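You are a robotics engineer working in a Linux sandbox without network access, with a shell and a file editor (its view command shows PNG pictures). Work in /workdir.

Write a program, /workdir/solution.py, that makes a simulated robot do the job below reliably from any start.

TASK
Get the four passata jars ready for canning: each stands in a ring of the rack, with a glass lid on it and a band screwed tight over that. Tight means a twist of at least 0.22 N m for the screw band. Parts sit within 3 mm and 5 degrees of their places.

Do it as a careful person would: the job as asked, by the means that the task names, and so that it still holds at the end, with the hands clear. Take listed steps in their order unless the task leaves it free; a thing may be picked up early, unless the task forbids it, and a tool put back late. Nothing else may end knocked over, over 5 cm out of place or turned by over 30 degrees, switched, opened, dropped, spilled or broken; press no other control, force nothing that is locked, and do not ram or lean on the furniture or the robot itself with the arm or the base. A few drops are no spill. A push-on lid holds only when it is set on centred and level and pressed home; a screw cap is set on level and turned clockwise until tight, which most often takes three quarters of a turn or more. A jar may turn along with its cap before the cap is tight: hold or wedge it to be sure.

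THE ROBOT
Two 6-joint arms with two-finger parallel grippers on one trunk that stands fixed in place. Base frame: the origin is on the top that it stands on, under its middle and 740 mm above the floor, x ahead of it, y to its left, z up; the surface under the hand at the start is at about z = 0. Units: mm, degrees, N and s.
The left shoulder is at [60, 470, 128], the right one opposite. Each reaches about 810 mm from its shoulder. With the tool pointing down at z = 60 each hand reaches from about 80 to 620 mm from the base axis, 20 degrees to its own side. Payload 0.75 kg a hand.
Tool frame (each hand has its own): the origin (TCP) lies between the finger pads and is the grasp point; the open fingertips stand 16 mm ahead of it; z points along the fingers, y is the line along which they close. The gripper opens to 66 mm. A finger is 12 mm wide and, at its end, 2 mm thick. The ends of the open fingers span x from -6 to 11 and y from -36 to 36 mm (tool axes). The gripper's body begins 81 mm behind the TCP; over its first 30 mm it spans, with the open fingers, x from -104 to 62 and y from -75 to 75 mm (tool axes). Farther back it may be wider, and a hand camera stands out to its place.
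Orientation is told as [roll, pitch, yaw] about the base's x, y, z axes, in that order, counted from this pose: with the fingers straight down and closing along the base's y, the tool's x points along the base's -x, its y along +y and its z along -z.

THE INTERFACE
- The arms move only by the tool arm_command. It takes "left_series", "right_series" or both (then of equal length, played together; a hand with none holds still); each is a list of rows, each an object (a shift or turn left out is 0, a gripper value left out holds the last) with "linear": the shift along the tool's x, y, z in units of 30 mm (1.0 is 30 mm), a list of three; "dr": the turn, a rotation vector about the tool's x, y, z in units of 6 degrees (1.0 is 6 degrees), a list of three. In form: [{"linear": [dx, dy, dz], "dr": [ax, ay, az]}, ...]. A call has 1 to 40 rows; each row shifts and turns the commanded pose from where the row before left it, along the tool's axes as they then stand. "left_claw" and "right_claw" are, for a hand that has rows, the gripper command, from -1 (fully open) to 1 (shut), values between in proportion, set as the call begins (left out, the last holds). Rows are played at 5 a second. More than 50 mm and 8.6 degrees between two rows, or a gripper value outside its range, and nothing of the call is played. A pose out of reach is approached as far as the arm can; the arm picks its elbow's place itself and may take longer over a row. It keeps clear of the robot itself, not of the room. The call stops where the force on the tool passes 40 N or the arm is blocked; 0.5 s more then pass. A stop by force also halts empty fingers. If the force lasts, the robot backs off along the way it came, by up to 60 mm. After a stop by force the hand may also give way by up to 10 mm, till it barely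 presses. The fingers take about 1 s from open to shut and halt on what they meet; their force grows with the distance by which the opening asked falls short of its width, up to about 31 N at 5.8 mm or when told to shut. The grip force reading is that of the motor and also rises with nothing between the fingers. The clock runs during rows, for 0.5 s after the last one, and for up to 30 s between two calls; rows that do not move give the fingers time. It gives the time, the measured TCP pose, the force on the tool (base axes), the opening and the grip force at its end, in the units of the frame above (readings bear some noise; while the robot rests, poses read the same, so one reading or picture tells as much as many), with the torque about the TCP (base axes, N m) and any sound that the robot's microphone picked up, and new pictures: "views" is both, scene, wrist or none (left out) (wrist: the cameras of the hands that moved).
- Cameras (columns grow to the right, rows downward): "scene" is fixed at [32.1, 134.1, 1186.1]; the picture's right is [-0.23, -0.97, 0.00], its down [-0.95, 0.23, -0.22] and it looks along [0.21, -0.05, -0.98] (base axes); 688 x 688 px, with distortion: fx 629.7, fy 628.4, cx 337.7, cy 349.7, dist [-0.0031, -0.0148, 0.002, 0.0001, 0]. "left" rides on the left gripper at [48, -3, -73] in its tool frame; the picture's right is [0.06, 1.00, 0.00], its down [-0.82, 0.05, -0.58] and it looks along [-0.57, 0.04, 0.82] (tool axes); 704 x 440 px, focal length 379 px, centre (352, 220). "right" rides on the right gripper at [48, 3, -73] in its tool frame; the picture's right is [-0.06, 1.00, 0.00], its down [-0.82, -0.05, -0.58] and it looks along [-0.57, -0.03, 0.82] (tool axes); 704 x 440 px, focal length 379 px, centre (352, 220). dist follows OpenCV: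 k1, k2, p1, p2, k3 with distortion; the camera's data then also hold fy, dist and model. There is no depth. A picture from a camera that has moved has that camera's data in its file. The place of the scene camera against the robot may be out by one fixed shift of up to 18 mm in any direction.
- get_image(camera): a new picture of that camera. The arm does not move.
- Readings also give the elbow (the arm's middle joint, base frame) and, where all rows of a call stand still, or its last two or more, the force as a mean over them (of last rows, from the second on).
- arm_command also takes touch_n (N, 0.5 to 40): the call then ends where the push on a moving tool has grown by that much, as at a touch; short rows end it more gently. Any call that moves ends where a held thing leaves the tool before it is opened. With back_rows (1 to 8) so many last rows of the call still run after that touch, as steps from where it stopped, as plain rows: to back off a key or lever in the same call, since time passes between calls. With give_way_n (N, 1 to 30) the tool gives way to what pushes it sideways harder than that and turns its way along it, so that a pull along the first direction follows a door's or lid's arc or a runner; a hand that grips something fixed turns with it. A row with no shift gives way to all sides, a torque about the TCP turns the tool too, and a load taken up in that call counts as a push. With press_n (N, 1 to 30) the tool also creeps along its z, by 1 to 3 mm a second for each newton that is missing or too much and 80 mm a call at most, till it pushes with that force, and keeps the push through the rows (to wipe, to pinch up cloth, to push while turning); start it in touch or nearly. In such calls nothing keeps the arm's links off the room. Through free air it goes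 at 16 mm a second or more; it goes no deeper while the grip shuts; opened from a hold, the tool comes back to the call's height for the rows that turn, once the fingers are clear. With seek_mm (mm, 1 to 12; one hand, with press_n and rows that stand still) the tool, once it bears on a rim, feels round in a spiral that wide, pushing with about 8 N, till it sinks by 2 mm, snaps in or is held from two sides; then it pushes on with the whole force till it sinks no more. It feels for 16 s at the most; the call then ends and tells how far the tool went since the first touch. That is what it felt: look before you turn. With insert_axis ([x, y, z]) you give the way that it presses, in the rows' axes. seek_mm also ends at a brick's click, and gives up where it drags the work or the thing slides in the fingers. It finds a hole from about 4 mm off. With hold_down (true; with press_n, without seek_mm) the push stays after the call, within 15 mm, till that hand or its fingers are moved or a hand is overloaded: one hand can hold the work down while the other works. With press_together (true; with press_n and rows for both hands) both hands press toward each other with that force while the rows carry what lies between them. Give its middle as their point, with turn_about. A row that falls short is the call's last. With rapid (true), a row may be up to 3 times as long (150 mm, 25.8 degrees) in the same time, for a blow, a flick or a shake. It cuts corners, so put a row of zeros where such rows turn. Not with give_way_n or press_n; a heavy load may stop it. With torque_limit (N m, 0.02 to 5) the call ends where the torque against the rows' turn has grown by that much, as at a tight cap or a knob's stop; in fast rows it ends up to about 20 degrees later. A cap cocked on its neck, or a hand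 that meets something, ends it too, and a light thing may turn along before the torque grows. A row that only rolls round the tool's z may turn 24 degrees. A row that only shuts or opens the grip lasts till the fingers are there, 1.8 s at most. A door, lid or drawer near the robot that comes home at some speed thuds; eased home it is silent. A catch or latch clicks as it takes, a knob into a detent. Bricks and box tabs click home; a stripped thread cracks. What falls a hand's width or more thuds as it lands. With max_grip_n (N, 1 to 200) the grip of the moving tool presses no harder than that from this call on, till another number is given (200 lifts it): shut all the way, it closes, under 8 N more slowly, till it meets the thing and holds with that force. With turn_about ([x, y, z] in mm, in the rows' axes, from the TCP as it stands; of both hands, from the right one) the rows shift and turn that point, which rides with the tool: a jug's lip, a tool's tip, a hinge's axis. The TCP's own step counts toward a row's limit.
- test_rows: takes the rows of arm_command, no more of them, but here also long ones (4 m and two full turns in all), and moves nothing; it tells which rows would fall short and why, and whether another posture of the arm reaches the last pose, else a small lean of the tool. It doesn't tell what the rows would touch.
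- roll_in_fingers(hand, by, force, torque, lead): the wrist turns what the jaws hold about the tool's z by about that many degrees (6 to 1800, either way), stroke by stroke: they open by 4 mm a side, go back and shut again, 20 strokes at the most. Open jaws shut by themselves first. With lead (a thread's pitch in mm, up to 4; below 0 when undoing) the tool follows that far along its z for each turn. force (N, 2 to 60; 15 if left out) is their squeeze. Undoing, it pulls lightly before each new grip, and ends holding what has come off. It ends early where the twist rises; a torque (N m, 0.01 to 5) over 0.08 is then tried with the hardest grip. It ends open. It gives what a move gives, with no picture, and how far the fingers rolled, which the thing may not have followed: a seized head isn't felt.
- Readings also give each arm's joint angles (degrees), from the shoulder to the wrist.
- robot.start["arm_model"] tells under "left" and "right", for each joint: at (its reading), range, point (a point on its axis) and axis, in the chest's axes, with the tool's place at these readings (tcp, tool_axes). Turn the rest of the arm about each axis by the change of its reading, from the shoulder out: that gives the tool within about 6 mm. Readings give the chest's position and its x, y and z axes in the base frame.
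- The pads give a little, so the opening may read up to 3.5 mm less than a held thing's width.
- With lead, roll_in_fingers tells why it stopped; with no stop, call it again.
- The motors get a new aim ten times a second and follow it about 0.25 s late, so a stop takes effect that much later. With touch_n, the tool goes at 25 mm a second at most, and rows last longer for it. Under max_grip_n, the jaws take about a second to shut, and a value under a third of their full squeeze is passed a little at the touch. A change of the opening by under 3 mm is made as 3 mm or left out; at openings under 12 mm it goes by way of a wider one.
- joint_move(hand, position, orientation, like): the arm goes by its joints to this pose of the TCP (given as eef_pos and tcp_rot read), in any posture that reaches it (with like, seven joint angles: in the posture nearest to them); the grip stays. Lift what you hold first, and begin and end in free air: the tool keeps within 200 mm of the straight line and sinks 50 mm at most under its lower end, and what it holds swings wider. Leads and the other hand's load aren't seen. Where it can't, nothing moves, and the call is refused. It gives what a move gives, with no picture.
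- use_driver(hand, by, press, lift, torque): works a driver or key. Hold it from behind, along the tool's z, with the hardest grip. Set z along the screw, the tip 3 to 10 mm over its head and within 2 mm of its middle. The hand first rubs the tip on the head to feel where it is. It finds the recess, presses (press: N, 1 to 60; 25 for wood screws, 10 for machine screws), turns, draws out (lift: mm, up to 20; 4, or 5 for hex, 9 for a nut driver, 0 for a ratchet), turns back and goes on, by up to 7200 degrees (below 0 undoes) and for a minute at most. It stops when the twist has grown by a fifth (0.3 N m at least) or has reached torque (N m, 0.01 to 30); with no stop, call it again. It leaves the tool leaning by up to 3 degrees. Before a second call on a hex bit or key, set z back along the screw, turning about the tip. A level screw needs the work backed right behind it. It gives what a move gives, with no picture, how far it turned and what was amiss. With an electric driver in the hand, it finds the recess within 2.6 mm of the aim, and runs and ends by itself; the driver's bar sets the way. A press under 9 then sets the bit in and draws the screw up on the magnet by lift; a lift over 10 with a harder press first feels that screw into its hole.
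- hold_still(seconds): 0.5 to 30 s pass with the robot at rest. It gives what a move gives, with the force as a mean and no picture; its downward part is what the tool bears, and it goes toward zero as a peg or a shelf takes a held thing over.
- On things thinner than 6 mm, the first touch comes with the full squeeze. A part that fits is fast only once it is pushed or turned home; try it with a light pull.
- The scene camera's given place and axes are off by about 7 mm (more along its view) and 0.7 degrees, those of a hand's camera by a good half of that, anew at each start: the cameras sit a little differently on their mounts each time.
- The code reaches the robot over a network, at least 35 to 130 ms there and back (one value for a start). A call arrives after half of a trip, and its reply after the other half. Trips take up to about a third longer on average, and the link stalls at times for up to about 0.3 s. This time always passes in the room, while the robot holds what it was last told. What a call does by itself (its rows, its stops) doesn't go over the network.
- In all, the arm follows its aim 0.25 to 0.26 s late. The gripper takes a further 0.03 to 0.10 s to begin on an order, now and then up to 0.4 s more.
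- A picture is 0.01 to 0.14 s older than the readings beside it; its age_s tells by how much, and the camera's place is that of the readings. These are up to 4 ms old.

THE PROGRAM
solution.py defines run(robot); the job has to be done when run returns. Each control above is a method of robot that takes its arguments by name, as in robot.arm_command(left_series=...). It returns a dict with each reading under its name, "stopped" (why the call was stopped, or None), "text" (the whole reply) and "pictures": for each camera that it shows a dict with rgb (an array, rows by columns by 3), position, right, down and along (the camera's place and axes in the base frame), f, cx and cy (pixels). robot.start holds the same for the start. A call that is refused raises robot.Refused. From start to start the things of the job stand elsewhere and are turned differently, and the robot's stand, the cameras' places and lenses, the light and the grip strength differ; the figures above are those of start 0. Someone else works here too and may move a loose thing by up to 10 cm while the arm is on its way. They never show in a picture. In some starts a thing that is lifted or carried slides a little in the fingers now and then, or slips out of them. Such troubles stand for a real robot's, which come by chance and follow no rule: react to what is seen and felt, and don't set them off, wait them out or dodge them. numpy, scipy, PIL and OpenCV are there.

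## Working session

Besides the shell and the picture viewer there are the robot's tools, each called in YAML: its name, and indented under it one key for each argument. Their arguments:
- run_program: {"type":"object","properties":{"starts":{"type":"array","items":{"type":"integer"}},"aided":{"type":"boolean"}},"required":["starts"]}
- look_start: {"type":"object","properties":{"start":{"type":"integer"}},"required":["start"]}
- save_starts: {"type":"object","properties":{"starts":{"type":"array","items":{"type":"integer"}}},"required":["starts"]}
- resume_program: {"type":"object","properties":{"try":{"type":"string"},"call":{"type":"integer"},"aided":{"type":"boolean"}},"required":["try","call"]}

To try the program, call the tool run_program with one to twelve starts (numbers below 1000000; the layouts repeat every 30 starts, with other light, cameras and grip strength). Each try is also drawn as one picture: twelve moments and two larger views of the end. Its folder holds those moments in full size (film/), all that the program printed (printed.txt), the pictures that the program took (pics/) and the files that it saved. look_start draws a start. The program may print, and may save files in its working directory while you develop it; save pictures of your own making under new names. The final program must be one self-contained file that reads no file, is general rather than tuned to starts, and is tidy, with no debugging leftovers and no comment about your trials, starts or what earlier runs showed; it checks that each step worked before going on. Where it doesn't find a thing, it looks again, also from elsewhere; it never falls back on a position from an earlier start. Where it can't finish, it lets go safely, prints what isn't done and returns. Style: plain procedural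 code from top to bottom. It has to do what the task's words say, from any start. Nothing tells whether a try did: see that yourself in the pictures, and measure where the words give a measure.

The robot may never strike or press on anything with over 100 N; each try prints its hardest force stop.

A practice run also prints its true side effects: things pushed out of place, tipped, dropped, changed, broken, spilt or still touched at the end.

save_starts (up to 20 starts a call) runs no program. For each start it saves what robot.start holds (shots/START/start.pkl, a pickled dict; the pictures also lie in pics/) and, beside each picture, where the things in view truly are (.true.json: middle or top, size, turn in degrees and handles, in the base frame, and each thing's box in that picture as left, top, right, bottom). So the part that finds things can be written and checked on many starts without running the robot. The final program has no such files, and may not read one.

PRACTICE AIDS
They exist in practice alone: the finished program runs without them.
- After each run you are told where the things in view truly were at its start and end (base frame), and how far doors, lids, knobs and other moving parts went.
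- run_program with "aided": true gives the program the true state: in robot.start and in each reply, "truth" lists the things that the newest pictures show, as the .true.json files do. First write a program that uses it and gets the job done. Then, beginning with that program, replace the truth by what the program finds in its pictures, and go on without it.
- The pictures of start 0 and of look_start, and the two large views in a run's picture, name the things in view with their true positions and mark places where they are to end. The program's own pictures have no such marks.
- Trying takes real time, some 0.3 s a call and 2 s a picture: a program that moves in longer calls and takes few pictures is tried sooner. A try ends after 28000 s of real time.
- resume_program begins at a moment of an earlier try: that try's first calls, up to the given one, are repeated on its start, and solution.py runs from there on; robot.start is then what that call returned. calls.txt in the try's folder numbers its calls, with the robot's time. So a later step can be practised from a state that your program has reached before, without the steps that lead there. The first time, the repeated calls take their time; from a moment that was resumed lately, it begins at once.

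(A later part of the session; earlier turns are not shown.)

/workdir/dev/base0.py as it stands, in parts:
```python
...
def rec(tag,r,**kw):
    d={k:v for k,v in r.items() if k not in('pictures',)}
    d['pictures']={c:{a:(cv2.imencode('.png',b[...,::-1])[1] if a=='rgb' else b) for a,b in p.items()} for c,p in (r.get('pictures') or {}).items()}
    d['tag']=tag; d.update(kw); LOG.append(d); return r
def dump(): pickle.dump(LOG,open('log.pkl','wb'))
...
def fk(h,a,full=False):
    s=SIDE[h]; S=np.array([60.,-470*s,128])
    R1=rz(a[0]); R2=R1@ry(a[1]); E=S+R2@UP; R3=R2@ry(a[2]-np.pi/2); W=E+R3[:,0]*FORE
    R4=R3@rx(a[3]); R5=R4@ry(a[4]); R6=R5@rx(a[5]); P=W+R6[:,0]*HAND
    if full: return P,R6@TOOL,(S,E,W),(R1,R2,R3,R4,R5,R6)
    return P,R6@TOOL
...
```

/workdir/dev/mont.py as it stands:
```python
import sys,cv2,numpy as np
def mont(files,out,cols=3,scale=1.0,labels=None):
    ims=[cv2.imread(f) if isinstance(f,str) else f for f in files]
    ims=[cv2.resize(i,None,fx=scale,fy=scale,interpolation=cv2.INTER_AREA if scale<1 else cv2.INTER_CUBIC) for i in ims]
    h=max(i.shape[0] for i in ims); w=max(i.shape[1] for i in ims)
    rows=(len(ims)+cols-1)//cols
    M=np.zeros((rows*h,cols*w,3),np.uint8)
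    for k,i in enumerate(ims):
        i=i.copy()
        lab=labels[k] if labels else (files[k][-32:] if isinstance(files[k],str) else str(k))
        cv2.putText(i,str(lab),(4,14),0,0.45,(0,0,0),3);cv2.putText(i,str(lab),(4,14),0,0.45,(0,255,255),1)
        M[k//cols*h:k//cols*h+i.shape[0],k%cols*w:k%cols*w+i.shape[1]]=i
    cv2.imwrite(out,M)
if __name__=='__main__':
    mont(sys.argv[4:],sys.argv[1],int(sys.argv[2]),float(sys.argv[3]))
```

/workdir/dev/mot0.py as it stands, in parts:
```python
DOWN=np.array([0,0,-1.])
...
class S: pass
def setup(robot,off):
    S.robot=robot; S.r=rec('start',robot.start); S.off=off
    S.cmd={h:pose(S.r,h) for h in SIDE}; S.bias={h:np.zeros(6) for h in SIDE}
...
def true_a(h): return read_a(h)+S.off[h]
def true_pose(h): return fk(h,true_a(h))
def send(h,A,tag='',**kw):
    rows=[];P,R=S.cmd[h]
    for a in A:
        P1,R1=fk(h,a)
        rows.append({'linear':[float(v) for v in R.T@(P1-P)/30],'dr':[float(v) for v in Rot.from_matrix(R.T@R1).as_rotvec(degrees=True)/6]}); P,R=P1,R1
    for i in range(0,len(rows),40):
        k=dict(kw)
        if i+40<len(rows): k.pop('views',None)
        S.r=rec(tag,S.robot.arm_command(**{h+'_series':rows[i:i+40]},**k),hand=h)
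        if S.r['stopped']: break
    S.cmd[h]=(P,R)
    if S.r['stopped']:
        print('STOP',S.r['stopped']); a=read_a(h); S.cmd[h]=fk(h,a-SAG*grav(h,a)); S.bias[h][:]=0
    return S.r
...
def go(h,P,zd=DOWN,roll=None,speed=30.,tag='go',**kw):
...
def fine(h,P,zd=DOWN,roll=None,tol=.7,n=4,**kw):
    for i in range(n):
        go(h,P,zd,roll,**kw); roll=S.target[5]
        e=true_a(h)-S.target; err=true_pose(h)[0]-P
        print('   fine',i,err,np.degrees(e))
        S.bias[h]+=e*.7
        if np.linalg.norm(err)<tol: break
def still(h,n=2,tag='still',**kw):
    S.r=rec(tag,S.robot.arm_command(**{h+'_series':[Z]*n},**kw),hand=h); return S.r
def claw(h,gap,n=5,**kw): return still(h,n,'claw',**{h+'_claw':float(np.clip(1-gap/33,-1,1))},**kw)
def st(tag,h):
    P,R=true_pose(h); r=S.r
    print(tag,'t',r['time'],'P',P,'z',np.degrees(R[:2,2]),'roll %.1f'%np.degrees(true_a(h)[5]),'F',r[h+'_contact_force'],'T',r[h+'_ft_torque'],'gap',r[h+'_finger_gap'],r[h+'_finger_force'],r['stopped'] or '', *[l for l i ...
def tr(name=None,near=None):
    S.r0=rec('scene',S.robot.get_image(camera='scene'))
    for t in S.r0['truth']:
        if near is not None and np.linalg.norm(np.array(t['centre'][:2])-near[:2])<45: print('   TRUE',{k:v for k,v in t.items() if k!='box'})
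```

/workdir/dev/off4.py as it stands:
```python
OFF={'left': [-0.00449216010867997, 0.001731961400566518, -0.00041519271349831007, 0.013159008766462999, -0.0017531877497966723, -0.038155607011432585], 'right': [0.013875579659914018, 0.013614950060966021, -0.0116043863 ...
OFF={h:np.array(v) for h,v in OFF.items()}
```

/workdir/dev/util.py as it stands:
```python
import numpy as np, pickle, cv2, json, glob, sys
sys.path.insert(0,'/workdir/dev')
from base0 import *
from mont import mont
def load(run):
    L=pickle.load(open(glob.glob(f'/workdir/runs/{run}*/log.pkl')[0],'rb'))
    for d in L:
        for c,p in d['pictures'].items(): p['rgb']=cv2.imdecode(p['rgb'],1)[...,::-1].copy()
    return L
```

View /workdir/view/a.png

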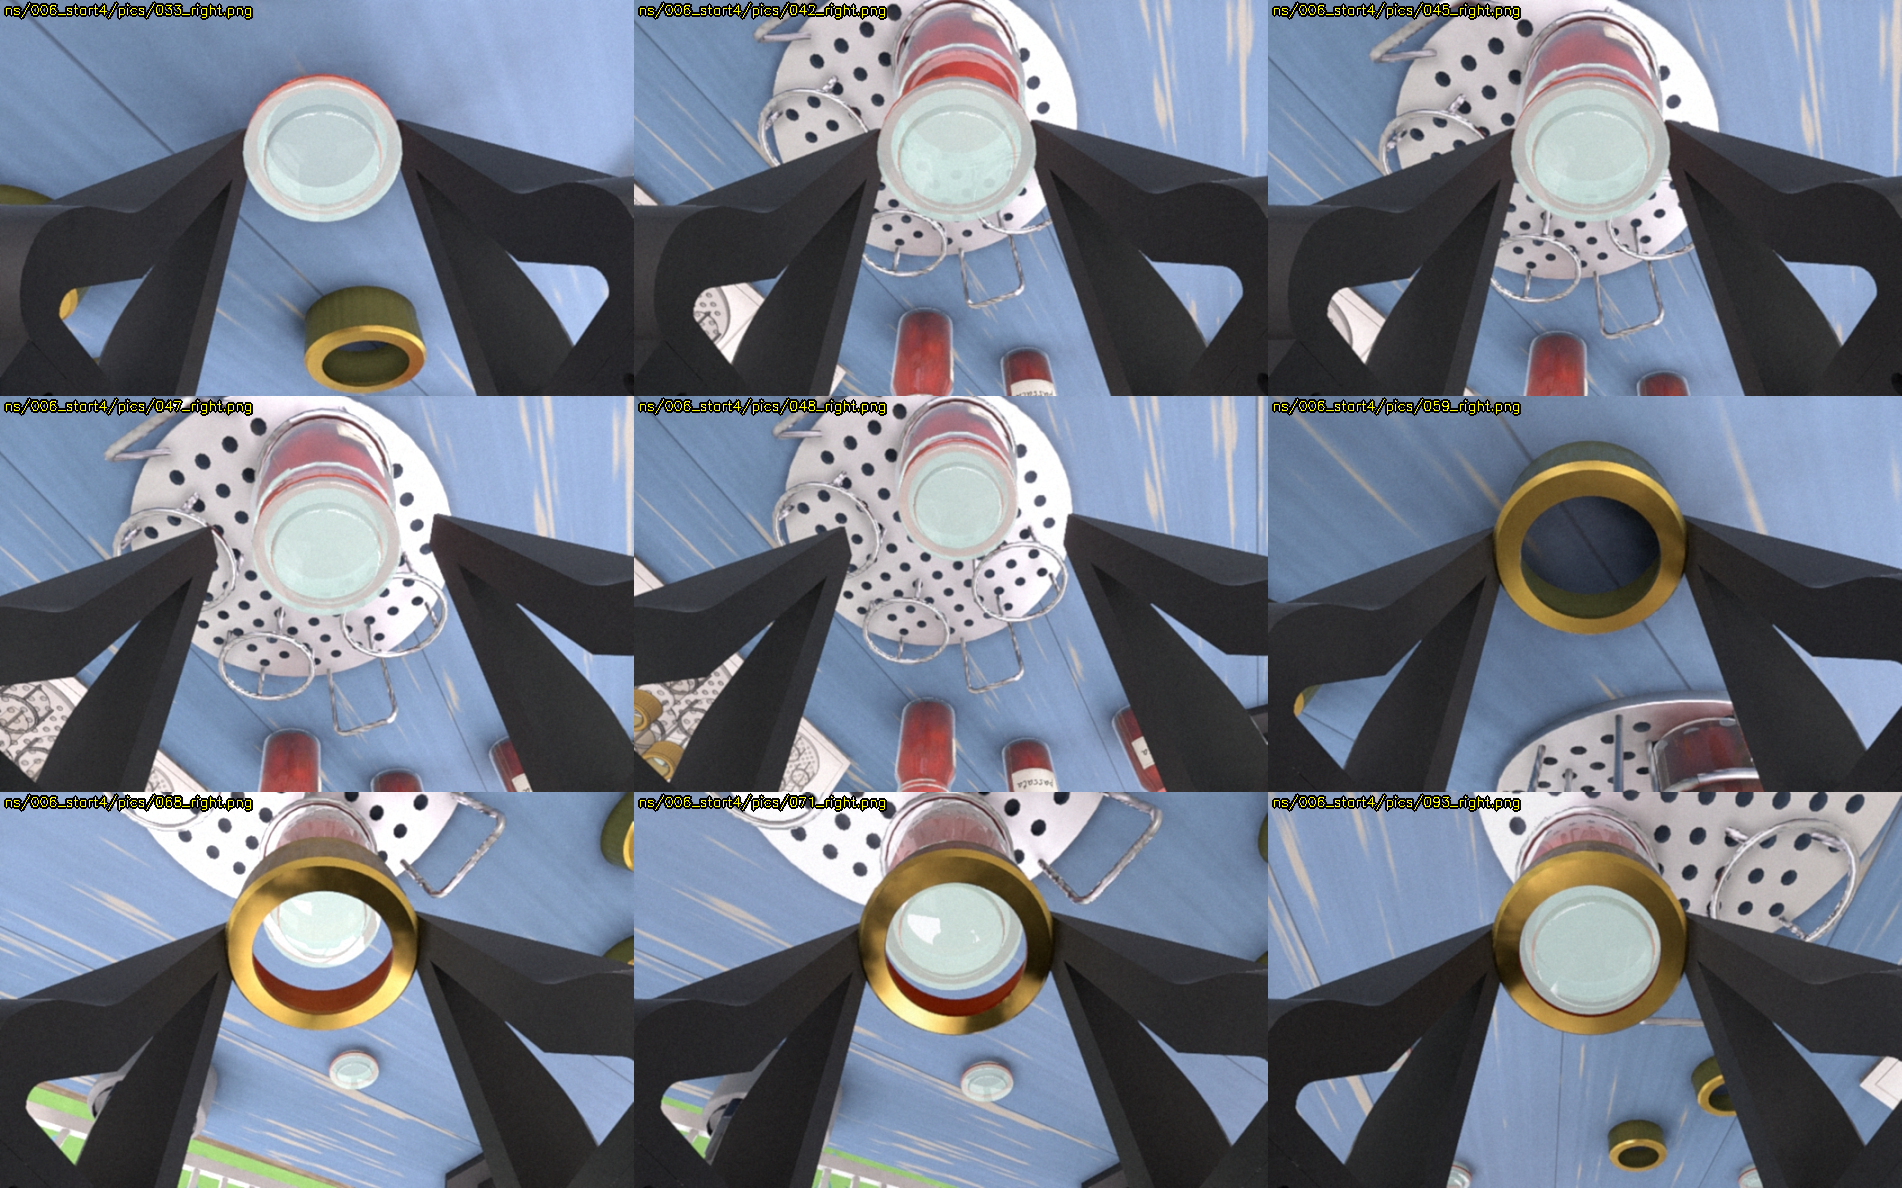

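```bash
cd /workdir; sed -n '48,62p' runs/006_start4/calls.txt; cat > dev/mk.sh <<'E'
#!/bin/bash
cd /workdir; cat dev/base0.py dev/mot0.py dev/off4.py | sed "s/print('   fine'.*/pass/" > solution.py; cat >> solution.py
E
chmod +x dev/mk.sh; python3 - <<'E'
s=open('/workdir/dev/mot0.py').read()
i=s.index('def tr(')
s=s[:i]+'''def tr(name=None,near=None,quiet=False):
    S.r0=rec('scene',S.robot.get_image(camera='scene'))
    T={t['name'].split()[-1]:t for t in S.r0['truth'] if np.linalg.norm(np.array(t['centre'][:2])-near[:2])<45 or 'rack' in t['name']}
    if not quiet: print('    TRUE',*['%s %s y%d t%d %s'%(k,[int(v) for v in t['centre']],t['yaw'],t['tilt'],[int(v) for v in t['foot_top_z']]) for k,t in T.items()],sep=' | ')
    return T
'''
s=s.replace("print('STOP',S.r['stopped']); ","").replace("r['stopped'] or ''","(r['stopped'] or '')[:90]")
open('/workdir/dev/mot0.py','w').write(s)
E
dev/mk.sh <<'E'
def run(robot):
  try:
    setup(robot,OFF); h='right'
    ring=np.array([257.,-8,0])
    for z in (140,135,135):
        T=tr(near=ring); P=true_pose(h)[0]
        d=np.array(T['lid']['centre'])-T['band']['centre']
        fine(h,[P[0]+d[0],P[1]+d[1],z],tol=.5); st('over',h)
    T=tr(near=ring); P=true_pose(h)[0]
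    for z in (128,124,120,116,112):
        go(h,[P[0],P[1],z],speed=4); st('down',h); tr(near=ring)
    still(h,1,'pic',views='wrist')
    for i in range(10):
        S.r=rec('turn',robot.arm_command(right_series=[{'dr':[0,0,1]}]*5,press_n=3)); st('turn',h); tr(near=ring)
    still(h,1,'pic',views='wrist')
  finally: dump()
E
```

```text
48 97.0 s arm_command
49 97.1 s get_image
50 101.3 s arm_command
51 101.3 s get_image
52 109.4 s arm_command
53 110.8 s arm_command
54 112.1 s arm_command
55 113.5 s arm_command
56 114.3 s arm_command
57 114.4 s get_image
58 117.3 s arm_command
59 118.5 s arm_command
60 118.6 s get_image
61 120.2 s arm_command
62 120.3 s get_image
```

resume_program:
  try: "006_start4"
  call: 56
  aided: true

```text
start 4: the program ran to its end; ended at 159 s after 48 calls; force stops 0; side effects: passata band1 is still touched; picture: runs/007_start4/film.png
truly, at the start (base frame, mm): canning rack middle [302.0, 39.0, 31.0], turned -88.0 degrees; passata jar middle [140.0, 165.0, 48.0], turned -96.0 degrees; glass lid middle [138.0, -328.0, 8.0], turned 132.0 degrees; passata jar middle [335.0, 334.0, 48.0], turned -24.0 degrees; glass lid middle [114.0, -143.0, 8.0], turned -160.0 degrees; passata jar middle [403.0, 219.0, 48.0], turned -144.0 degrees; glass lid middle [206.0, -228.0, 8.0], turned -97.0 degrees; passata jar middle [203.0, 329.0, 48.0], turned -12.0 degrees; glass lid middle [465.0, -312.0, 8.0], turned 35.0 degrees; screw band middle [245.0, -138.0, 11.0], turned -63.0 degrees; screw band middle [382.0, -166.0, 11.0], turned -4.0 degrees; screw band middle [323.0, -256.0, 11.0], turned 78.0 degrees; screw band middle [395.0, -409.0, 11.0], turned -116.0 degrees; canner load leaflet middle [608.0, 36.0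, 133.0], turned -95.0 degrees
truly, at the end (base frame, mm): canning rack middle [301.0, 40.0, 31.0], turned -89.0 degrees; passata jar middle [256.0, -6.0, 54.0], turned -170.0 degrees; glass lid middle [138.0, -328.0, 8.0], turned 132.0 degrees; passata jar middle [335.0, 334.0, 48.0], turned -24.0 degrees; glass lid middle [114.0, -143.0, 8.0], turned -160.0 degrees; passata jar middle [403.0, 219.0, 48.0], turned -144.0 degrees; glass lid middle [256.0, -6.0, 102.0], turned -170.0 degrees; glass lid middle [465.0, -312.0, 8.0], turned 35.0 degrees; screw band middle [256.0, -6.0, 102.0], turned 156.0 degrees; screw band middle [382.0, -166.0, 11.0], turned -4.0 degrees; screw band middle [323.0, -256.0, 11.0], turned 78.0 degrees; canner load leaflet middle [608.0, 36.0, 133.0], turned -95.0 degrees; canner pot middle [595.0, 485.0, 80.0], turned -90.0 degrees
z [0.37 0.68] roll -90.5 F [1.9, 3.1, 9.9] T [-0.37, 0.03, 0.04] gap 52.0 31.8 
    TRUE | rack [301, 40, 31] y-89 t0 [0, 63] | jar [258, -7, 54] y-99 t1 [6, 102] | lid [258, -8, 102] y-99 t1 [94, 111] | band [258, -8, 104] y35 t1 [93, 115]
turn t 145.9 P [255.29  -8.57 111.98] z [0.38 0.47] roll -60.5 F [0.7, 0.6, 6.1] T [-0.29, 0.09, 0.09] gap 51.8 31.9 
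    TRUE | rack [301, 40, 31] y-89 t0 [0, 63] | jar [257, -8, 54] y-113 t1 [6, 102] | lid [257, -9, 102] y-112 t1 [94, 111] | band [257, -9, 104] y5 t1 [93, 115]
turn t 147.6 P [255.37  -7.96 111.67] z [0.46 0.67] roll -30.3 F [0.3, 1.4, 7.2] T [-0.27, 0.2, 0.03] gap 51.8 31.7 
    TRUE | rack [301, 40, 31] y-89 t0 [0, 63] | jar [257, -9, 54] y-118 t1 [6, 102] | lid [256, -9, 102] y-118 t1 [94, 111] | band [256, -9, 104] y-25 t1 [93, 115]
turn t 149.3 P [255.55  -7.36 111.46] z [0.53 0.83] roll -0.7 F [1.4, 1.0, 9.0] T [-0.16, 0.24, 0.08] gap 51.8 31.5 
    TRUE | rack [301, 40, 31] y-89 t0 [0, 63] | jar [256, -8, 54] y-127 t0 [6, 101] | lid [256, -8, 102] y-126 t0 [94, 110] | band [256, -8, 103] y-55 t0 [93, 114]
turn t 151.0 P [256.25  -7.96 110.96] z [0.56 0.88] roll 29.5 F [0.4, -1.1, 5.3] T [-0.07, -0.08, 0.04] gap 51.8 32.0 
    TRUE | rack [301, 40, 31] y-89 t0 [0, 63] | jar [255, -8, 54] y-131 t0 [6, 101] | lid [255, -8, 102] y-131 t0 [94, 110] | band [255, -8, 103] y-85 t0 [92, 114]
turn t 152.8 P [257.06  -8.55 110.71] z [0.74 0.71] roll 59.4 F [1.2, -0.4, 6.3] T [-0.32, -0.03, 0.1] gap 51.8 31.7 
    TRUE | rack [301, 40, 31] y-89 t0 [0, 63] | jar [256, -8, 54] y-135 t0 [6, 101] | lid [256, -8, 102] y-135 t0 [94, 110] | band [256, -8, 103] y-115 t0 [92, 113]
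turn t 154.6 P [257.06  -9.06 110.59] z [0.58 0.7 ] roll 89.3 F [0.5, -1.2, 1.8] T [-0.02, -0.14, 0.04] gap 51.8 31.7 
    TRUE | rack [301, 40, 31] y-89 t0 [0, 63] | jar [256, -7, 54] y-139 t1 [6, 102] | lid [256, -8, 102] y-139 t1 [94, 111] | band [256, -8, 103] y-145 t1 [92, 114]
turn t 156.3 P [256.47  -9.27 110.29] z [0.46 0.53] roll 119.6 F [-0.2, -0.4, 4.7] T [-0.34, 0.1, 0.07] gap 51.8 31.3 
    TRUE | rack [301, 40, 31] y-89 t0 [0, 63] | jar [256, -6, 54] y-150 t0 [6, 102] | lid [256, -7, 102] y-150 t0 [94, 110] | band [256, -7, 102] y-175 t1 [92, 113]
turn t 158.0 P [255.85  -8.89 110.04] z [0.24 0.62] roll 149.2 F [0.3, -1.2, 3.0] T [-0.11, 0.01, 0.02] gap 51.8 32.0 
    TRUE | rack [301, 40, 31] y-89 t0 [0, 63] | jar [256, -6, 54] y-170 t0 [6, 101] | lid [256, -6, 102] y-170 t0 [94, 110] | band [256, -6, 102] y156 t0 [92, 113]
```

```bash
cd /workdir; head -20 runs/007_start4/printed.txt | cut -c1-220
```

```text
    TRUE | rack [301, 40, 31] y-89 t0 [0, 63] | jar [257, -8, 54] y-89 t0 [6, 101] | lid [257, -8, 102] y-89 t0 [94, 110] | band [261, -5, 138] y93 t1 [128, 149]
over t 120.0 P [253.59 -10.15 140.69] z [-0.12  0.02] roll -150.2 F [-0.1, -3.8, -1.4] T [-0.01, -0.03, -0.01] gap 52.0 32.3 
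    TRUE | rack [301, 40, 31] y-89 t0 [0, 63] | jar [257, -8, 54] y-89 t0 [6, 101] | lid [257, -8, 102] y-89 t0 [94, 110] | band [256, -8, 133] y93 t0 [122, 143]
over t 125.7 P [254.97 -10.75 136.33] z [0.17 0.12] roll -150.3 F [-0.2, -0.9, -0.8] T [0.06, -0.02, 0.01] gap 52.0 32.7 
    TRUE | rack [301, 40, 31] y-89 t0 [0, 63] | jar [257, -8, 54] y-89 t0 [6, 101] | lid [257, -8, 102] y-89 t0 [94, 110] | band [257, -8, 128] y94 t0 [118, 139]
over t 131.3 P [254.96 -10.46 136.2 ] z [0.03 0.14] roll -150.3 F [0.4, -0.3, -0.4] T [0.03, 0.04, 0.01] gap 52.0 32.8 
    TRUE | rack [301, 40, 31] y-89 t0 [0, 63] | jar [257, -8, 54] y-89 t0 [6, 101] | lid [257, -8, 102] y-89 t0 [94, 110] | band [257, -8, 128] y94 t0 [118, 139]
down t 133.4 P [255.41 -10.28 127.69] z [0.02 0.14] roll -150.4 F [1.3, 0.4, 0.3] T [-0.04, 0.03, -0.01] gap 52.0 32.8 
    TRUE | rack [301, 40, 31] y-89 t0 [0, 63] | jar [257, -8, 54] y-89 t0 [6, 101] | lid [257, -8, 102] y-89 t0 [94, 110] | band [258, -8, 120] y94 t0 [109, 130]
down t 135.2 P [255.01 -11.39 123.22] z [-0.01 -0.14] roll -150.4 F [-0.6, -0.8, -0.4] T [0.06, 0.01, 0.03] gap 52.0 32.9 
    TRUE | rack [301, 40, 31] y-89 t0 [0, 63] | jar [257, -8, 54] y-89 t0 [6, 101] | lid [257, -8, 102] y-89 t0 [94, 110] | band [257, -9, 115] y94 t0 [104, 126]
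down t 136.8 P [254.97 -10.71 119.79] z [-0.08 -0.06] roll -150.3 F [1.0, 0.6, 0.5] T [-0.02, -0.01, -0.01] gap 52.0 32.7 
    TRUE | rack [301, 40, 31] y-89 t0 [0, 63] | jar [257, -8, 54] y-89 t0 [6, 101] | lid [257, -8, 102] y-89 t0 [94, 110] | band [257, -8, 112] y94 t0 [101, 122]
down t 138.6 P [255.04 -10.12 114.49] z [-0.09 -0.19] roll -150.3 F [0.1, 0.6, -0.8] T [-0.05, -0.02, 0.03] gap 52.0 32.2 
    TRUE | rack [301, 40, 31] y-89 t0 [0, 63] | jar [257, -8, 54] y-89 t0 [6, 101] | lid [257, -8, 102] y-89 t0 [94, 110] | band [257, -8, 106] y94 t1 [96, 117]
down t 140.0 P [255.22  -9.71 113.38] z [-0.    0.02] roll -150.2 F [0.9, 1.0, 0.4] T [-0.05, -0.03, 0.02] gap 52.0 32.3 
    TRUE | rack [301, 40, 31] y-89 t0 [0, 63] | jar [257, -8, 54] y-89 t0 [6, 101] | lid [257, -8, 102] y-89 t0 [94, 110] | band [257, -8, 105] y94 t1 [94, 116]
turn t 142.5 P [255.48  -8.07 112.18] z [0.38 0.44] roll -120.6 F [0.7, 1.0, 4.6] T [-0.13, -0.04, 0.04] gap 52.0 32.5 
    TRUE | rack [301, 40, 31] y-89 t0 [0, 63] | jar [258, -7, 54] y-99 t0 [6, 101] | lid [258, -7, 102] y-99 t0 [94, 110] | band [258, -7, 104] y65 t0 [94, 115]
turn t 144.2 P [255.57  -7.97 112.05] z [0.37 0.68] roll -90.5 F [1.9, 3.1, 9.9] T [-0.37, 0.03, 0.04] gap 52.0 31.8 
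```

```bash
cd /workdir; tail -3 runs/007_start4/calls.txt; dev/mk.sh <<'E'
def run(robot):
  try:
    setup(robot,OFF); h='right'
    ring=np.array([256.,-6,0])
    def regrip():
        claw(h,66,6); P=true_pose(h)[0]
        T=tr(near=ring); c=np.array(T['band']['centre'])
        go(h,P+[0,0,25],speed=10)
        fine(h,[c[0]-2,c[1]-2.3,135],roll=np.radians(-150),n=2); fine(h,[c[0]-2,c[1]-2.3,109],speed=8,n=2)
        claw(h,0,7); st('grip',h); tr(near=ring)
    regrip()
    for f in (8,8,8,8,15,15,25,25,30,30):
        S.r=rec('turn',robot.arm_command(right_series=[Z]*4+[{'dr':[0,0,.5]}]*10,press_n=f)); st('turn %d'%f,h); tr(near=ring)
    still(h,1,'pic',views='wrist')
  finally: dump()
E
```

```text
102 158.0 s arm_command
103 158.1 s get_image
104 158.9 s arm_command
```

resume_program:
  try: "007_start4"
  call: 104
  aided: true

```text
start 4: the program ran to its end; ended at 221 s after 31 calls; force stops 0; side effects: passata band1 is still touched; picture: runs/008_start4/film.png
truly, at the start (base frame, mm): canning rack middle [302.0, 39.0, 31.0], turned -88.0 degrees; passata jar middle [140.0, 165.0, 48.0], turned -96.0 degrees; glass lid middle [138.0, -328.0, 8.0], turned 132.0 degrees; passata jar middle [335.0, 334.0, 48.0], turned -24.0 degrees; glass lid middle [114.0, -143.0, 8.0], turned -160.0 degrees; passata jar middle [403.0, 219.0, 48.0], turned -144.0 degrees; glass lid middle [206.0, -228.0, 8.0], turned -97.0 degrees; passata jar middle [203.0, 329.0, 48.0], turned -12.0 degrees; glass lid middle [465.0, -312.0, 8.0], turned 35.0 degrees; screw band middle [245.0, -138.0, 11.0], turned -63.0 degrees; screw band middle [382.0, -166.0, 11.0], turned -4.0 degrees; screw band middle [323.0, -256.0, 11.0], turned 78.0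 degrees; screw band middle [395.0, -409.0, 11.0], turned -116.0 degrees; canner load leaflet middle [608.0, 36.0, 133.0], turned -95.0 degrees
truly, at the end (base frame, mm): canning rack middle [304.0, 47.0, 31.0], turned -89.0 degrees; passata jar middle [258.0, 2.0, 54.0], turned -173.0 degrees; glass lid middle [138.0, -328.0, 8.0], turned 132.0 degrees; passata jar middle [335.0, 334.0, 48.0], turned -24.0 degrees; glass lid middle [114.0, -143.0, 8.0], turned -160.0 degrees; passata jar middle [403.0, 219.0, 48.0], turned -144.0 degrees; glass lid middle [258.0, 2.0, 102.0], turned -173.0 degrees; glass lid middle [465.0, -312.0, 8.0], turned 35.0 degrees; screw band middle [258.0, 2.0, 99.0], turned -142.0 degrees; screw band middle [382.0, -166.0, 11.0], turned -4.0 degrees; screw band middle [323.0, -256.0, 11.0], turned 78.0 degrees; canner load leaflet middle [608.0, 36.0, 133.0], turned -95.0 degrees; canner pot middle [595.0, 485.0, 80.0], turned -90.0 degrees
[-0.9, -1.4, 7.8] T [-0.46, 0.04, 0.07] gap 51.8 33.3 
    TRUE | rack [301, 40, 31] y-89 t0 [0, 63] | jar [256, -6, 54] y-171 t0 [6, 101] | lid [256, -6, 102] y-171 t0 [94, 110] | band [257, -6, 102] y96 t1 [91, 112]
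turn 8 t 195.9 P [254.03  -5.34 109.34] z [0.58 0.89] roll -60.1 F [0.6, -1.2, 9.9] T [-0.46, 0.1, 0.05] gap 51.8 33.0 
    TRUE | rack [301, 40, 31] y-89 t0 [0, 63] | jar [256, -6, 54] y-171 t1 [6, 102] | lid [256, -6, 102] y-171 t1 [94, 111] | band [256, -6, 101] y66 t1 [91, 112]
turn 8 t 199.4 P [255.    -5.04 109.21] z [0.66 1.32] roll -30.2 F [1.2, 0.6, 8.0] T [-0.34, 0.13, 0.08] gap 51.5 33.0 
    TRUE | rack [301, 40, 31] y-89 t0 [0, 63] | jar [256, -6, 54] y-173 t0 [6, 101] | lid [256, -6, 102] y-173 t0 [94, 110] | band [256, -7, 101] y36 t1 [90, 112]
turn 15 t 202.9 P [256.95  -4.2  108.42] z [1.14 1.9 ] roll -0.4 F [-0.7, -3.0, 17.0] T [-0.29, -0.17, 0.07] gap 51.5 32.4 
    TRUE | rack [301, 40, 31] y-89 t0 [0, 63] | jar [257, -6, 54] y-172 t0 [6, 101] | lid [256, -6, 102] y-172 t0 [94, 110] | band [257, -6, 100] y7 t0 [90, 111]
turn 15 t 206.4 P [258.14  -5.3  107.73] z [1.22 1.95] roll 29.4 F [-0.3, -4.1, 16.7] T [-0.45, -0.27, 0.1] gap 51.5 32.0 
    TRUE | rack [301, 40, 31] y-89 t0 [0, 63] | jar [257, -6, 54] y-173 t0 [6, 101] | lid [256, -6, 102] y-172 t0 [94, 110] | band [257, -6, 100] y-23 t0 [90, 111]
turn 25 t 209.9 P [258.91  -6.16 106.27] z [1.58 2.28] roll 59.6 F [-2.1, -9.7, 25.7] T [-0.78, -0.11, 0.13] gap 51.5 31.9 
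    TRUE | rack [302, 40, 31] y-89 t0 [0, 63] | jar [257, -5, 53] y-173 t0 [6, 101] | lid [256, -5, 102] y-172 t0 [94, 110] | band [257, -5, 100] y-53 t0 [89, 110]
turn 25 t 213.5 P [258.61  -6.88 105.55] z [1.35 2.15] roll 89.9 F [-1.4, -8.3, 27.6] T [-0.72, 0.22, 0.1] gap 51.8 32.9 
    TRUE | rack [302, 41, 31] y-89 t0 [0, 63] | jar [257, -5, 53] y-173 t0 [6, 101] | lid [256, -4, 102] y-172 t0 [94, 110] | band [257, -5, 99] y-83 t0 [89, 110]
turn 30 t 217.0 P [258.59  -3.95 102.04] z [1.54 3.14] roll 119.6 F [-3.3, -11.2, 29.3] T [-0.41, 0.3, 0.1] gap 51.5 32.4 
    TRUE | rack [303, 45, 31] y-89 t0 [0, 63] | jar [258, 0, 54] y-173 t0 [6, 101] | lid [257, 0, 102] y-173 t0 [94, 110] | band [258, 0, 99] y-113 t0 [89, 110]
turn 30 t 220.5 P [257.81  -2.14  99.57] z [1.53 3.61] roll 149.3 F [-3.2, -10.9, 30.0] T [-0.19, 0.06, 0.07] gap 51.5 32.3 
    TRUE | rack [304, 47, 31] y-89 t0 [0, 63] | jar [258, 2, 54] y-173 t0 [6, 101] | lid [258, 2, 102] y-173 t0 [94, 110] | band [258, 2, 99] y-142 t0 [88, 110]
```

```bash
cd /workdir; tail -1 runs/008_start4/calls.txt; dev/mk.sh <<'E'
def run(robot):
  try:
    setup(robot,OFF); h='right'
    ring=np.array([258.,2,0])
    def regrip():
        claw(h,66,6); st('open',h); P=true_pose(h)[0]
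        T=tr(near=ring); c=np.array(T['band']['centre'])
        go(h,P+[0,0,30],speed=10)
        fine(h,[c[0]-2,c[1]-2.3,135],roll=np.radians(-150),n=3); fine(h,[c[0]-2,c[1]-2.3,106],speed=8,n=2)
        claw(h,0,7); st('grip',h); tr(near=ring)
    regrip()
    for f in (10,10,10,10,10,10,20,20,25,25):
        S.r=rec('turn',robot.arm_command(right_series=[Z]*4+[{'dr':[0,0,.5]}]*10,press_n=f)); st('turn %d'%f,h); tr(near=ring)
    still(h,1,'pic',views='wrist')
  finally: dump()
E
```

```text
135 221.4 s arm_command
```

resume_program:
  try: "008_start4"
  call: 135
  aided: true

```text
start 4: the program ran to its end; ended at 286 s after 32 calls; force stops 0; side effects: passata jar1 is still touched; passata band1 is still touched; picture: runs/009_start4/film.png
truly, at the start (base frame, mm): canning rack middle [302.0, 39.0, 31.0], turned -88.0 degrees; passata jar middle [140.0, 165.0, 48.0], turned -96.0 degrees; glass lid middle [138.0, -328.0, 8.0], turned 132.0 degrees; passata jar middle [335.0, 334.0, 48.0], turned -24.0 degrees; glass lid middle [114.0, -143.0, 8.0], turned -160.0 degrees; passata jar middle [403.0, 219.0, 48.0], turned -144.0 degrees; glass lid middle [206.0, -228.0, 8.0], turned -97.0 degrees; passata jar middle [203.0, 329.0, 48.0], turned -12.0 degrees; glass lid middle [465.0, -312.0, 8.0], turned 35.0 degrees; screw band middle [245.0, -138.0, 11.0], turned -63.0 degrees; screw band middle [382.0, -166.0, 11.0], turned -4.0 degrees; screw band middle [323.0, -256.0, 11.0], turned 78.0 degrees; screw band middle [395.0, -409.0, 11.0], turned -116.0 degrees; canner load leaflet middle [608.0, 36.0, 133.0], turned -95.0 degrees
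truly, at the end (base frame, mm): canning rack middle [303.0, 49.0, 31.0], turned -90.0 degrees; passata jar middle [257.0, 5.0, 53.0], turned -49.0 degrees; glass lid middle [138.0, -328.0, 8.0], turned 132.0 degrees; passata jar middle [335.0, 334.0, 48.0], turned -24.0 degrees; glass lid middle [114.0, -143.0, 8.0], turned -160.0 degrees; passata jar middle [403.0, 219.0, 48.0], turned -144.0 degrees; glass lid middle [256.0, 4.0, 102.0], turned -50.0 degrees; glass lid middle [465.0, -312.0, 8.0], turned 35.0 degrees; screw band middle [257.0, 5.0, 98.0], turned -50.0 degrees; screw band middle [382.0, -166.0, 11.0], turned -4.0 degrees; screw band middle [323.0, -256.0, 11.0], turned 78.0 degrees; canner load leaflet middle [608.0, 36.0, 133.0], turned -95.0 degrees; canner pot middle [595.0, 485.0, 80.0], turned -90.0 degrees
95  -0.04 105.7 ] z [0.81 1.05] roll -90.6 F [-0.9, -5.2, 9.7] T [-0.29, -0.06, 0.16] gap 51.8 33.1 
    TRUE | rack [302, 46, 31] y-90 t0 [0, 63] | jar [257, 1, 54] y-175 t0 [6, 101] | lid [256, 2, 102] y-175 t0 [94, 110] | band [257, 1, 98] y-174 t0 [88, 109]
turn 10 t 260.4 P [256.03   0.26 105.57] z [0.79 1.21] roll -60.5 F [-1.9, -5.4, 12.1] T [-0.31, 0.05, 0.19] gap 51.8 32.6 
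    TRUE | rack [302, 46, 31] y-90 t0 [0, 63] | jar [257, 1, 54] y156 t0 [6, 101] | lid [257, 2, 102] y156 t0 [94, 110] | band [257, 1, 98] y156 t0 [88, 109]
turn 10 t 263.9 P [255.63   0.26 105.66] z [0.75 1.23] roll -30.6 F [-0.2, -3.9, 10.9] T [-0.2, -0.12, 0.2] gap 51.8 33.2 
    TRUE | rack [302, 46, 31] y-90 t0 [0, 63] | jar [256, 1, 54] y126 t0 [6, 101] | lid [257, 2, 102] y126 t0 [94, 110] | band [256, 2, 99] y126 t0 [88, 109]
turn 10 t 267.4 P [256.32   0.55 105.66] z [0.78 1.26] roll -0.8 F [-1.3, -5.0, 11.1] T [-0.17, -0.27, 0.19] gap 51.8 31.8 
    TRUE | rack [302, 46, 31] y-90 t0 [0, 63] | jar [257, 2, 54] y96 t0 [6, 101] | lid [258, 2, 102] y96 t0 [94, 110] | band [257, 2, 99] y96 t0 [88, 109]
turn 10 t 270.9 P [257.33   0.15 105.58] z [0.84 1.12] roll 29.2 F [-0.9, -2.7, 11.0] T [-0.44, -0.28, 0.18] gap 51.8 31.7 
    TRUE | rack [302, 46, 31] y-90 t0 [0, 63] | jar [257, 1, 54] y67 t1 [6, 102] | lid [259, 1, 102] y66 t1 [94, 111] | band [258, 1, 99] y66 t1 [88, 110]
turn 20 t 274.4 P [256.06   1.42 104.24] z [1.22 2.23] roll 58.9 F [-1.2, -6.5, 21.0] T [-0.67, -0.13, 0.24] gap 51.8 32.7 
    TRUE | rack [303, 47, 31] y-90 t0 [0, 63] | jar [257, 3, 53] y38 t0 [6, 101] | lid [257, 2, 102] y37 t0 [94, 110] | band [257, 3, 98] y37 t0 [88, 109]
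turn 20 t 277.9 P [256.75   1.3  103.73] z [1.19 2.17] roll 89.1 F [-2.4, -8.9, 20.2] T [-0.51, 0.17, 0.25] gap 52.0 32.6 
    TRUE | rack [303, 47, 31] y-90 t0 [0, 63] | jar [257, 3, 53] y8 t0 [6, 101] | lid [258, 2, 102] y7 t0 [94, 110] | band [257, 3, 98] y7 t0 [88, 109]
turn 25 t 281.4 P [255.67   4.28  91.89] z [0.94 2.69] roll 119.1 F [-1.0, -5.9, 25.0] T [-0.8, 0.53, 0.22] gap 51.5 31.4 
    TRUE | rack [303, 49, 31] y-90 t0 [0, 63] | jar [257, 5, 54] y-18 t0 [6, 101] | lid [257, 4, 102] y-19 t0 [94, 110] | band [257, 5, 98] y-19 t0 [88, 109]
turn 25 t 285.0 P [256.34   5.01  91.09] z [1.19 3.05] roll 149.2 F [-2.2, -7.9, 26.4] T [-0.42, 0.35, 0.24] gap 51.5 31.7 
    TRUE | rack [303, 49, 31] y-90 t0 [0, 63] | jar [257, 5, 53] y-49 t0 [6, 101] | lid [256, 4, 102] y-49 t0 [94, 110] | band [257, 5, 98] y-49 t0 [88, 109]
```

```bash
cd /workdir; cut -c1-200 runs/009_start4/printed.txt | head -14
```

```text
open t 223.4 P [253.58  -3.1   65.01] z [0.45 1.05] roll 150.2 F [-0.1, 0.7, 0.5] T [-0.01, 0.07, 0.01] gap 66.0 0.0 
    TRUE | rack [304, 47, 31] y-89 t0 [0, 63] | jar [258, 1, 54] y-173 t0 [6, 101] | lid [258, 2, 102] y-173 t0 [94, 110] | band [258, 1, 99] y-142 t0 [88, 109]
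grip t 249.8 P [255.3   -1.24 106.76] z [-0.07 -0.04] roll -150.0 F [-1.1, -1.0, -0.8] T [0.08, 0.02, 0.0] gap 52.0 33.1 
    TRUE | rack [302, 46, 31] y-90 t0 [0, 63] | jar [256, 0, 54] y-147 t0 [6, 101] | lid [255, 1, 102] y-147 t0 [94, 110] | band [256, 0, 99] y-116 t0 [88, 109]
turn 10 t 253.4 P [256.24  -0.26 106.07] z [0.68 1.12] roll -120.4 F [0.1, -2.8, 12.1] T [-0.54, -0.14, 0.11] gap 51.8 32.8 
    TRUE | rack [302, 46, 31] y-90 t0 [0, 63] | jar [257, 1, 54] y-147 t0 [6, 101] | lid [256, 2, 102] y-147 t0 [94, 110] | band [257, 1, 99] y-145 t0 [88, 109]
turn 10 t 256.9 P [255.95  -0.04 105.7 ] z [0.81 1.05] roll -90.6 F [-0.9, -5.2, 9.7] T [-0.29, -0.06, 0.16] gap 51.8 33.1 
    TRUE | rack [302, 46, 31] y-90 t0 [0, 63] | jar [257, 1, 54] y-175 t0 [6, 101] | lid [256, 2, 102] y-175 t0 [94, 110] | band [257, 1, 98] y-174 t0 [88, 109]
turn 10 t 260.4 P [256.03   0.26 105.57] z [0.79 1.21] roll -60.5 F [-1.9, -5.4, 12.1] T [-0.31, 0.05, 0.19] gap 51.8 32.6 
    TRUE | rack [302, 46, 31] y-90 t0 [0, 63] | jar [257, 1, 54] y156 t0 [6, 101] | lid [257, 2, 102] y156 t0 [94, 110] | band [257, 1, 98] y156 t0 [88, 109]
turn 10 t 263.9 P [255.63   0.26 105.66] z [0.75 1.23] roll -30.6 F [-0.2, -3.9, 10.9] T [-0.2, -0.12, 0.2] gap 51.8 33.2 
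    TRUE | rack [302, 46, 31] y-90 t0 [0, 63] | jar [256, 1, 54] y126 t0 [6, 101] | lid [257, 2, 102] y126 t0 [94, 110] | band [256, 2, 99] y126 t0 [88, 109]
turn 10 t 267.4 P [256.32   0.55 105.66] z [0.78 1.26] roll -0.8 F [-1.3, -5.0, 11.1] T [-0.17, -0.27, 0.19] gap 51.8 31.8 
    TRUE | rack [302, 46, 31] y-90 t0 [0, 63] | jar [257, 2, 54] y96 t0 [6, 101] | lid [258, 2, 102] y96 t0 [94, 110] | band [257, 2, 99] y96 t0 [88, 109]
```

```bash
cd /workdir; dev/mk.sh <<'E'
def run(robot):
  try:
    setup(robot,OFF)
    P=np.array([360.,-110,170])
    go('right',P,roll=0); 
    d=np.array([.62,-.78,0]); zd=d*np.cos(np.radians(35))+DOWN*np.sin(np.radians(35))
    go('left',[300,250,250],roll=0)
    go('left',P-d*230+[0,0,100],zd=zd,roll=0)
    a=true_a('left'); 
    best=min(np.radians(np.arange(-170,170,2.)),key=lambda r:fk('left',np.r_[a[:5],r])[1][2,0])
    go('left',P-d*230+[0,0,100],zd=zd,roll=best)
    for r in range(-165,166,22):
        go('right',P,roll=np.radians(r))
        S.r=rec('hull',robot.get_image(camera='left'))
    go('right',[330,-400,200],roll=0)
    S.r=rec('empty',robot.get_image(camera='left'))
  finally: dump()
E
```

```text
(no output)
```

run_program:
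  starts: [4]

```text
start 4: the program crashed; ended at 24 s after 6 calls; force stops 0; side effects: none; picture: runs/010_start4/film.png
truly, at the start (base frame, mm): canning rack middle [302.0, 39.0, 31.0], turned -88.0 degrees; passata jar middle [140.0, 165.0, 48.0], turned -96.0 degrees; glass lid middle [138.0, -328.0, 8.0], turned 132.0 degrees; passata jar middle [335.0, 334.0, 48.0], turned -24.0 degrees; glass lid middle [114.0, -143.0, 8.0], turned -160.0 degrees; passata jar middle [403.0, 219.0, 48.0], turned -144.0 degrees; glass lid middle [206.0, -228.0, 8.0], turned -97.0 degrees; passata jar middle [203.0, 329.0, 48.0], turned -12.0 degrees; glass lid middle [465.0, -312.0, 8.0], turned 35.0 degrees; screw band middle [245.0, -138.0, 11.0], turned -63.0 degrees; screw band middle [382.0, -166.0, 11.0], turned -4.0 degrees; screw band middle [323.0, -256.0, 11.0], turned 78.0 degrees; screw band middle [395.0, -409.0, 11.0], turned -116.0 degrees; canner load leaflet middle [608.0, 36.0, 133.0], turned -95.0 degrees
truly, at the end (base frame, mm): canning rack middle [302.0, 39.0, 31.0], turned -88.0 degrees; passata jar middle [140.0, 165.0, 48.0], turned -96.0 degrees; glass lid middle [138.0, -328.0, 8.0], turned 132.0 degrees; passata jar middle [335.0, 334.0, 48.0], turned -24.0 degrees; glass lid middle [114.0, -143.0, 8.0], turned -160.0 degrees; passata jar middle [403.0, 219.0, 48.0], turned -144.0 degrees; glass lid middle [206.0, -228.0, 8.0], turned -97.0 degrees; passata jar middle [203.0, 329.0, 48.0], turned -12.0 degrees; glass lid middle [465.0, -312.0, 8.0], turned 35.0 degrees; screw band middle [245.0, -138.0, 11.0], turned -63.0 degrees; screw band middle [382.0, -166.0, 11.0], turned -4.0 degrees; screw band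 middle [323.0, -256.0, 11.0], turned 78.0 degrees; screw band middle [395.0, -409.0, 11.0], turned -116.0 degrees; canner load leaflet middle [608.0, 36.0, 133.0], turned -95.0 degrees
Traceback (most recent call last):
  File "solution.py", line 137, in run
    go('right',P,roll=np.radians(r))
    ~~^^^^^^^^^^^^^^^^^^^^^^^^^^^^^^
  File "solution.py", line 88, in go
    a0=true_a(h); P0,Ra=fk(h,a0); P=np.array(P,float); zd=np.array(zd,float)/np.linalg.norm(zd)
  File "solution.py", line 70, in true_a
    def true_a(h): return read_a(h)+S.off[h]
                          ~~~~~~^^^
  File "solution.py", line 68, in read_a
    a=ik(h,*pose(S.r,h)); b=q2a(h,S.r[h+'_joint angles'])
            ~~~~^^^^^^^
  File "solution.py", line 7, in pose
    def pose(r,h): return np.array(r[h+'_eef_pos'],float),rpy2R(r[h+'_tcp_rot'])
                                   ~^^^^^^^^^^^^^^
KeyError: 'right_eef_pos'
```

```bash
cd /workdir; python3 - <<'E'
import sys; sys.path.insert(0,'dev')
from util import *
L=[d for d in load('010') if d['tag']=='hull']
mont([d['pictures']['left']['rgb'][::-1,::-1,::-1][:330,190:530].copy() for d in L[:12]],'view/a.png',6,1)
E
```

```text
(no output)
```

View /workdir/view/a.png

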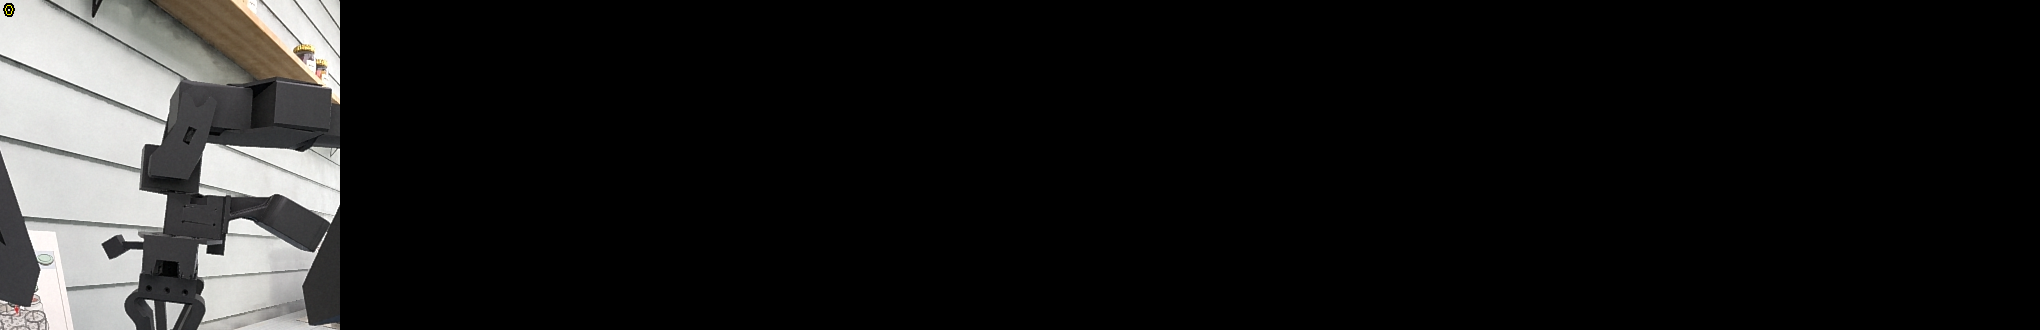

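```bash
cd /workdir; dev/mk.sh <<'E'
def run(robot):
  try:
    setup(robot,OFF)
    P=np.array([360.,-110,200])
    go('right',P,roll=0); 
    d=np.array([.62,-.78,0]); zd=d*np.cos(np.radians(35))+DOWN*np.sin(np.radians(35))
    go('left',[300,250,250],roll=0)
    go('left',P-d*230+[0,0,60],zd=zd,roll=0)
    a=true_a('left'); 
    best=min(np.radians(np.arange(-170,170,2.)),key=lambda r:fk('left',np.r_[a[:5],r])[1][2,0])
    go('left',P-d*230+[0,0,60],zd=zd,roll=best)
    for r in range(-165,166,22):
        go('right',P,roll=np.radians(r))
        still('left',1,'hull',views='wrist')
    go('right',[330,-480,200],roll=0)
    still('left',1,'empty',views='wrist')
  finally: dump()
E
```

```text
(no output)
```

run_program:
  starts: [4]
  aided: true

```text
start 4: the program ran to its end; ended at 77 s after 38 calls; force stops 0; side effects: none; picture: runs/011_start4/film.png
truly, at the start (base frame, mm): canning rack middle [302.0, 39.0, 31.0], turned -88.0 degrees; passata jar middle [140.0, 165.0, 48.0], turned -96.0 degrees; glass lid middle [138.0, -328.0, 8.0], turned 132.0 degrees; passata jar middle [335.0, 334.0, 48.0], turned -24.0 degrees; glass lid middle [114.0, -143.0, 8.0], turned -160.0 degrees; passata jar middle [403.0, 219.0, 48.0], turned -144.0 degrees; glass lid middle [206.0, -228.0, 8.0], turned -97.0 degrees; passata jar middle [203.0, 329.0, 48.0], turned -12.0 degrees; glass lid middle [465.0, -312.0, 8.0], turned 35.0 degrees; screw band middle [245.0, -138.0, 11.0], turned -63.0 degrees; screw band middle [382.0, -166.0, 11.0], turned -4.0 degrees; screw band middle [323.0, -256.0, 11.0], turned 78.0 degrees; screw band middle [395.0, -409.0, 11.0], turned -116.0 degrees; canner load leaflet middle [608.0, 36.0, 133.0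], turned -95.0 degrees
truly, at the end (base frame, mm): canning rack middle [302.0, 39.0, 31.0], turned -88.0 degrees; passata jar middle [140.0, 165.0, 48.0], turned -96.0 degrees; glass lid middle [138.0, -328.0, 8.0], turned 132.0 degrees; passata jar middle [335.0, 334.0, 48.0], turned -24.0 degrees; glass lid middle [114.0, -143.0, 8.0], turned -160.0 degrees; passata jar middle [403.0, 219.0, 48.0], turned -144.0 degrees; glass lid middle [206.0, -228.0, 8.0], turned -97.0 degrees; passata jar middle [203.0, 329.0, 48.0], turned -12.0 degrees; glass lid middle [465.0, -312.0, 8.0], turned 35.0 degrees; screw band middle [245.0, -138.0, 11.0], turned -63.0 degrees; screw band middle [382.0, -166.0, 11.0], turned -4.0 degrees; screw band middle [323.0, -256.0, 11.0], turned 78.0 degrees; screw band middle [395.0, -409.0, 11.0], turned -116.0 degrees; canner load leaflet middle [608.0, 36.0, 133.0], turned -95.0 degrees
```

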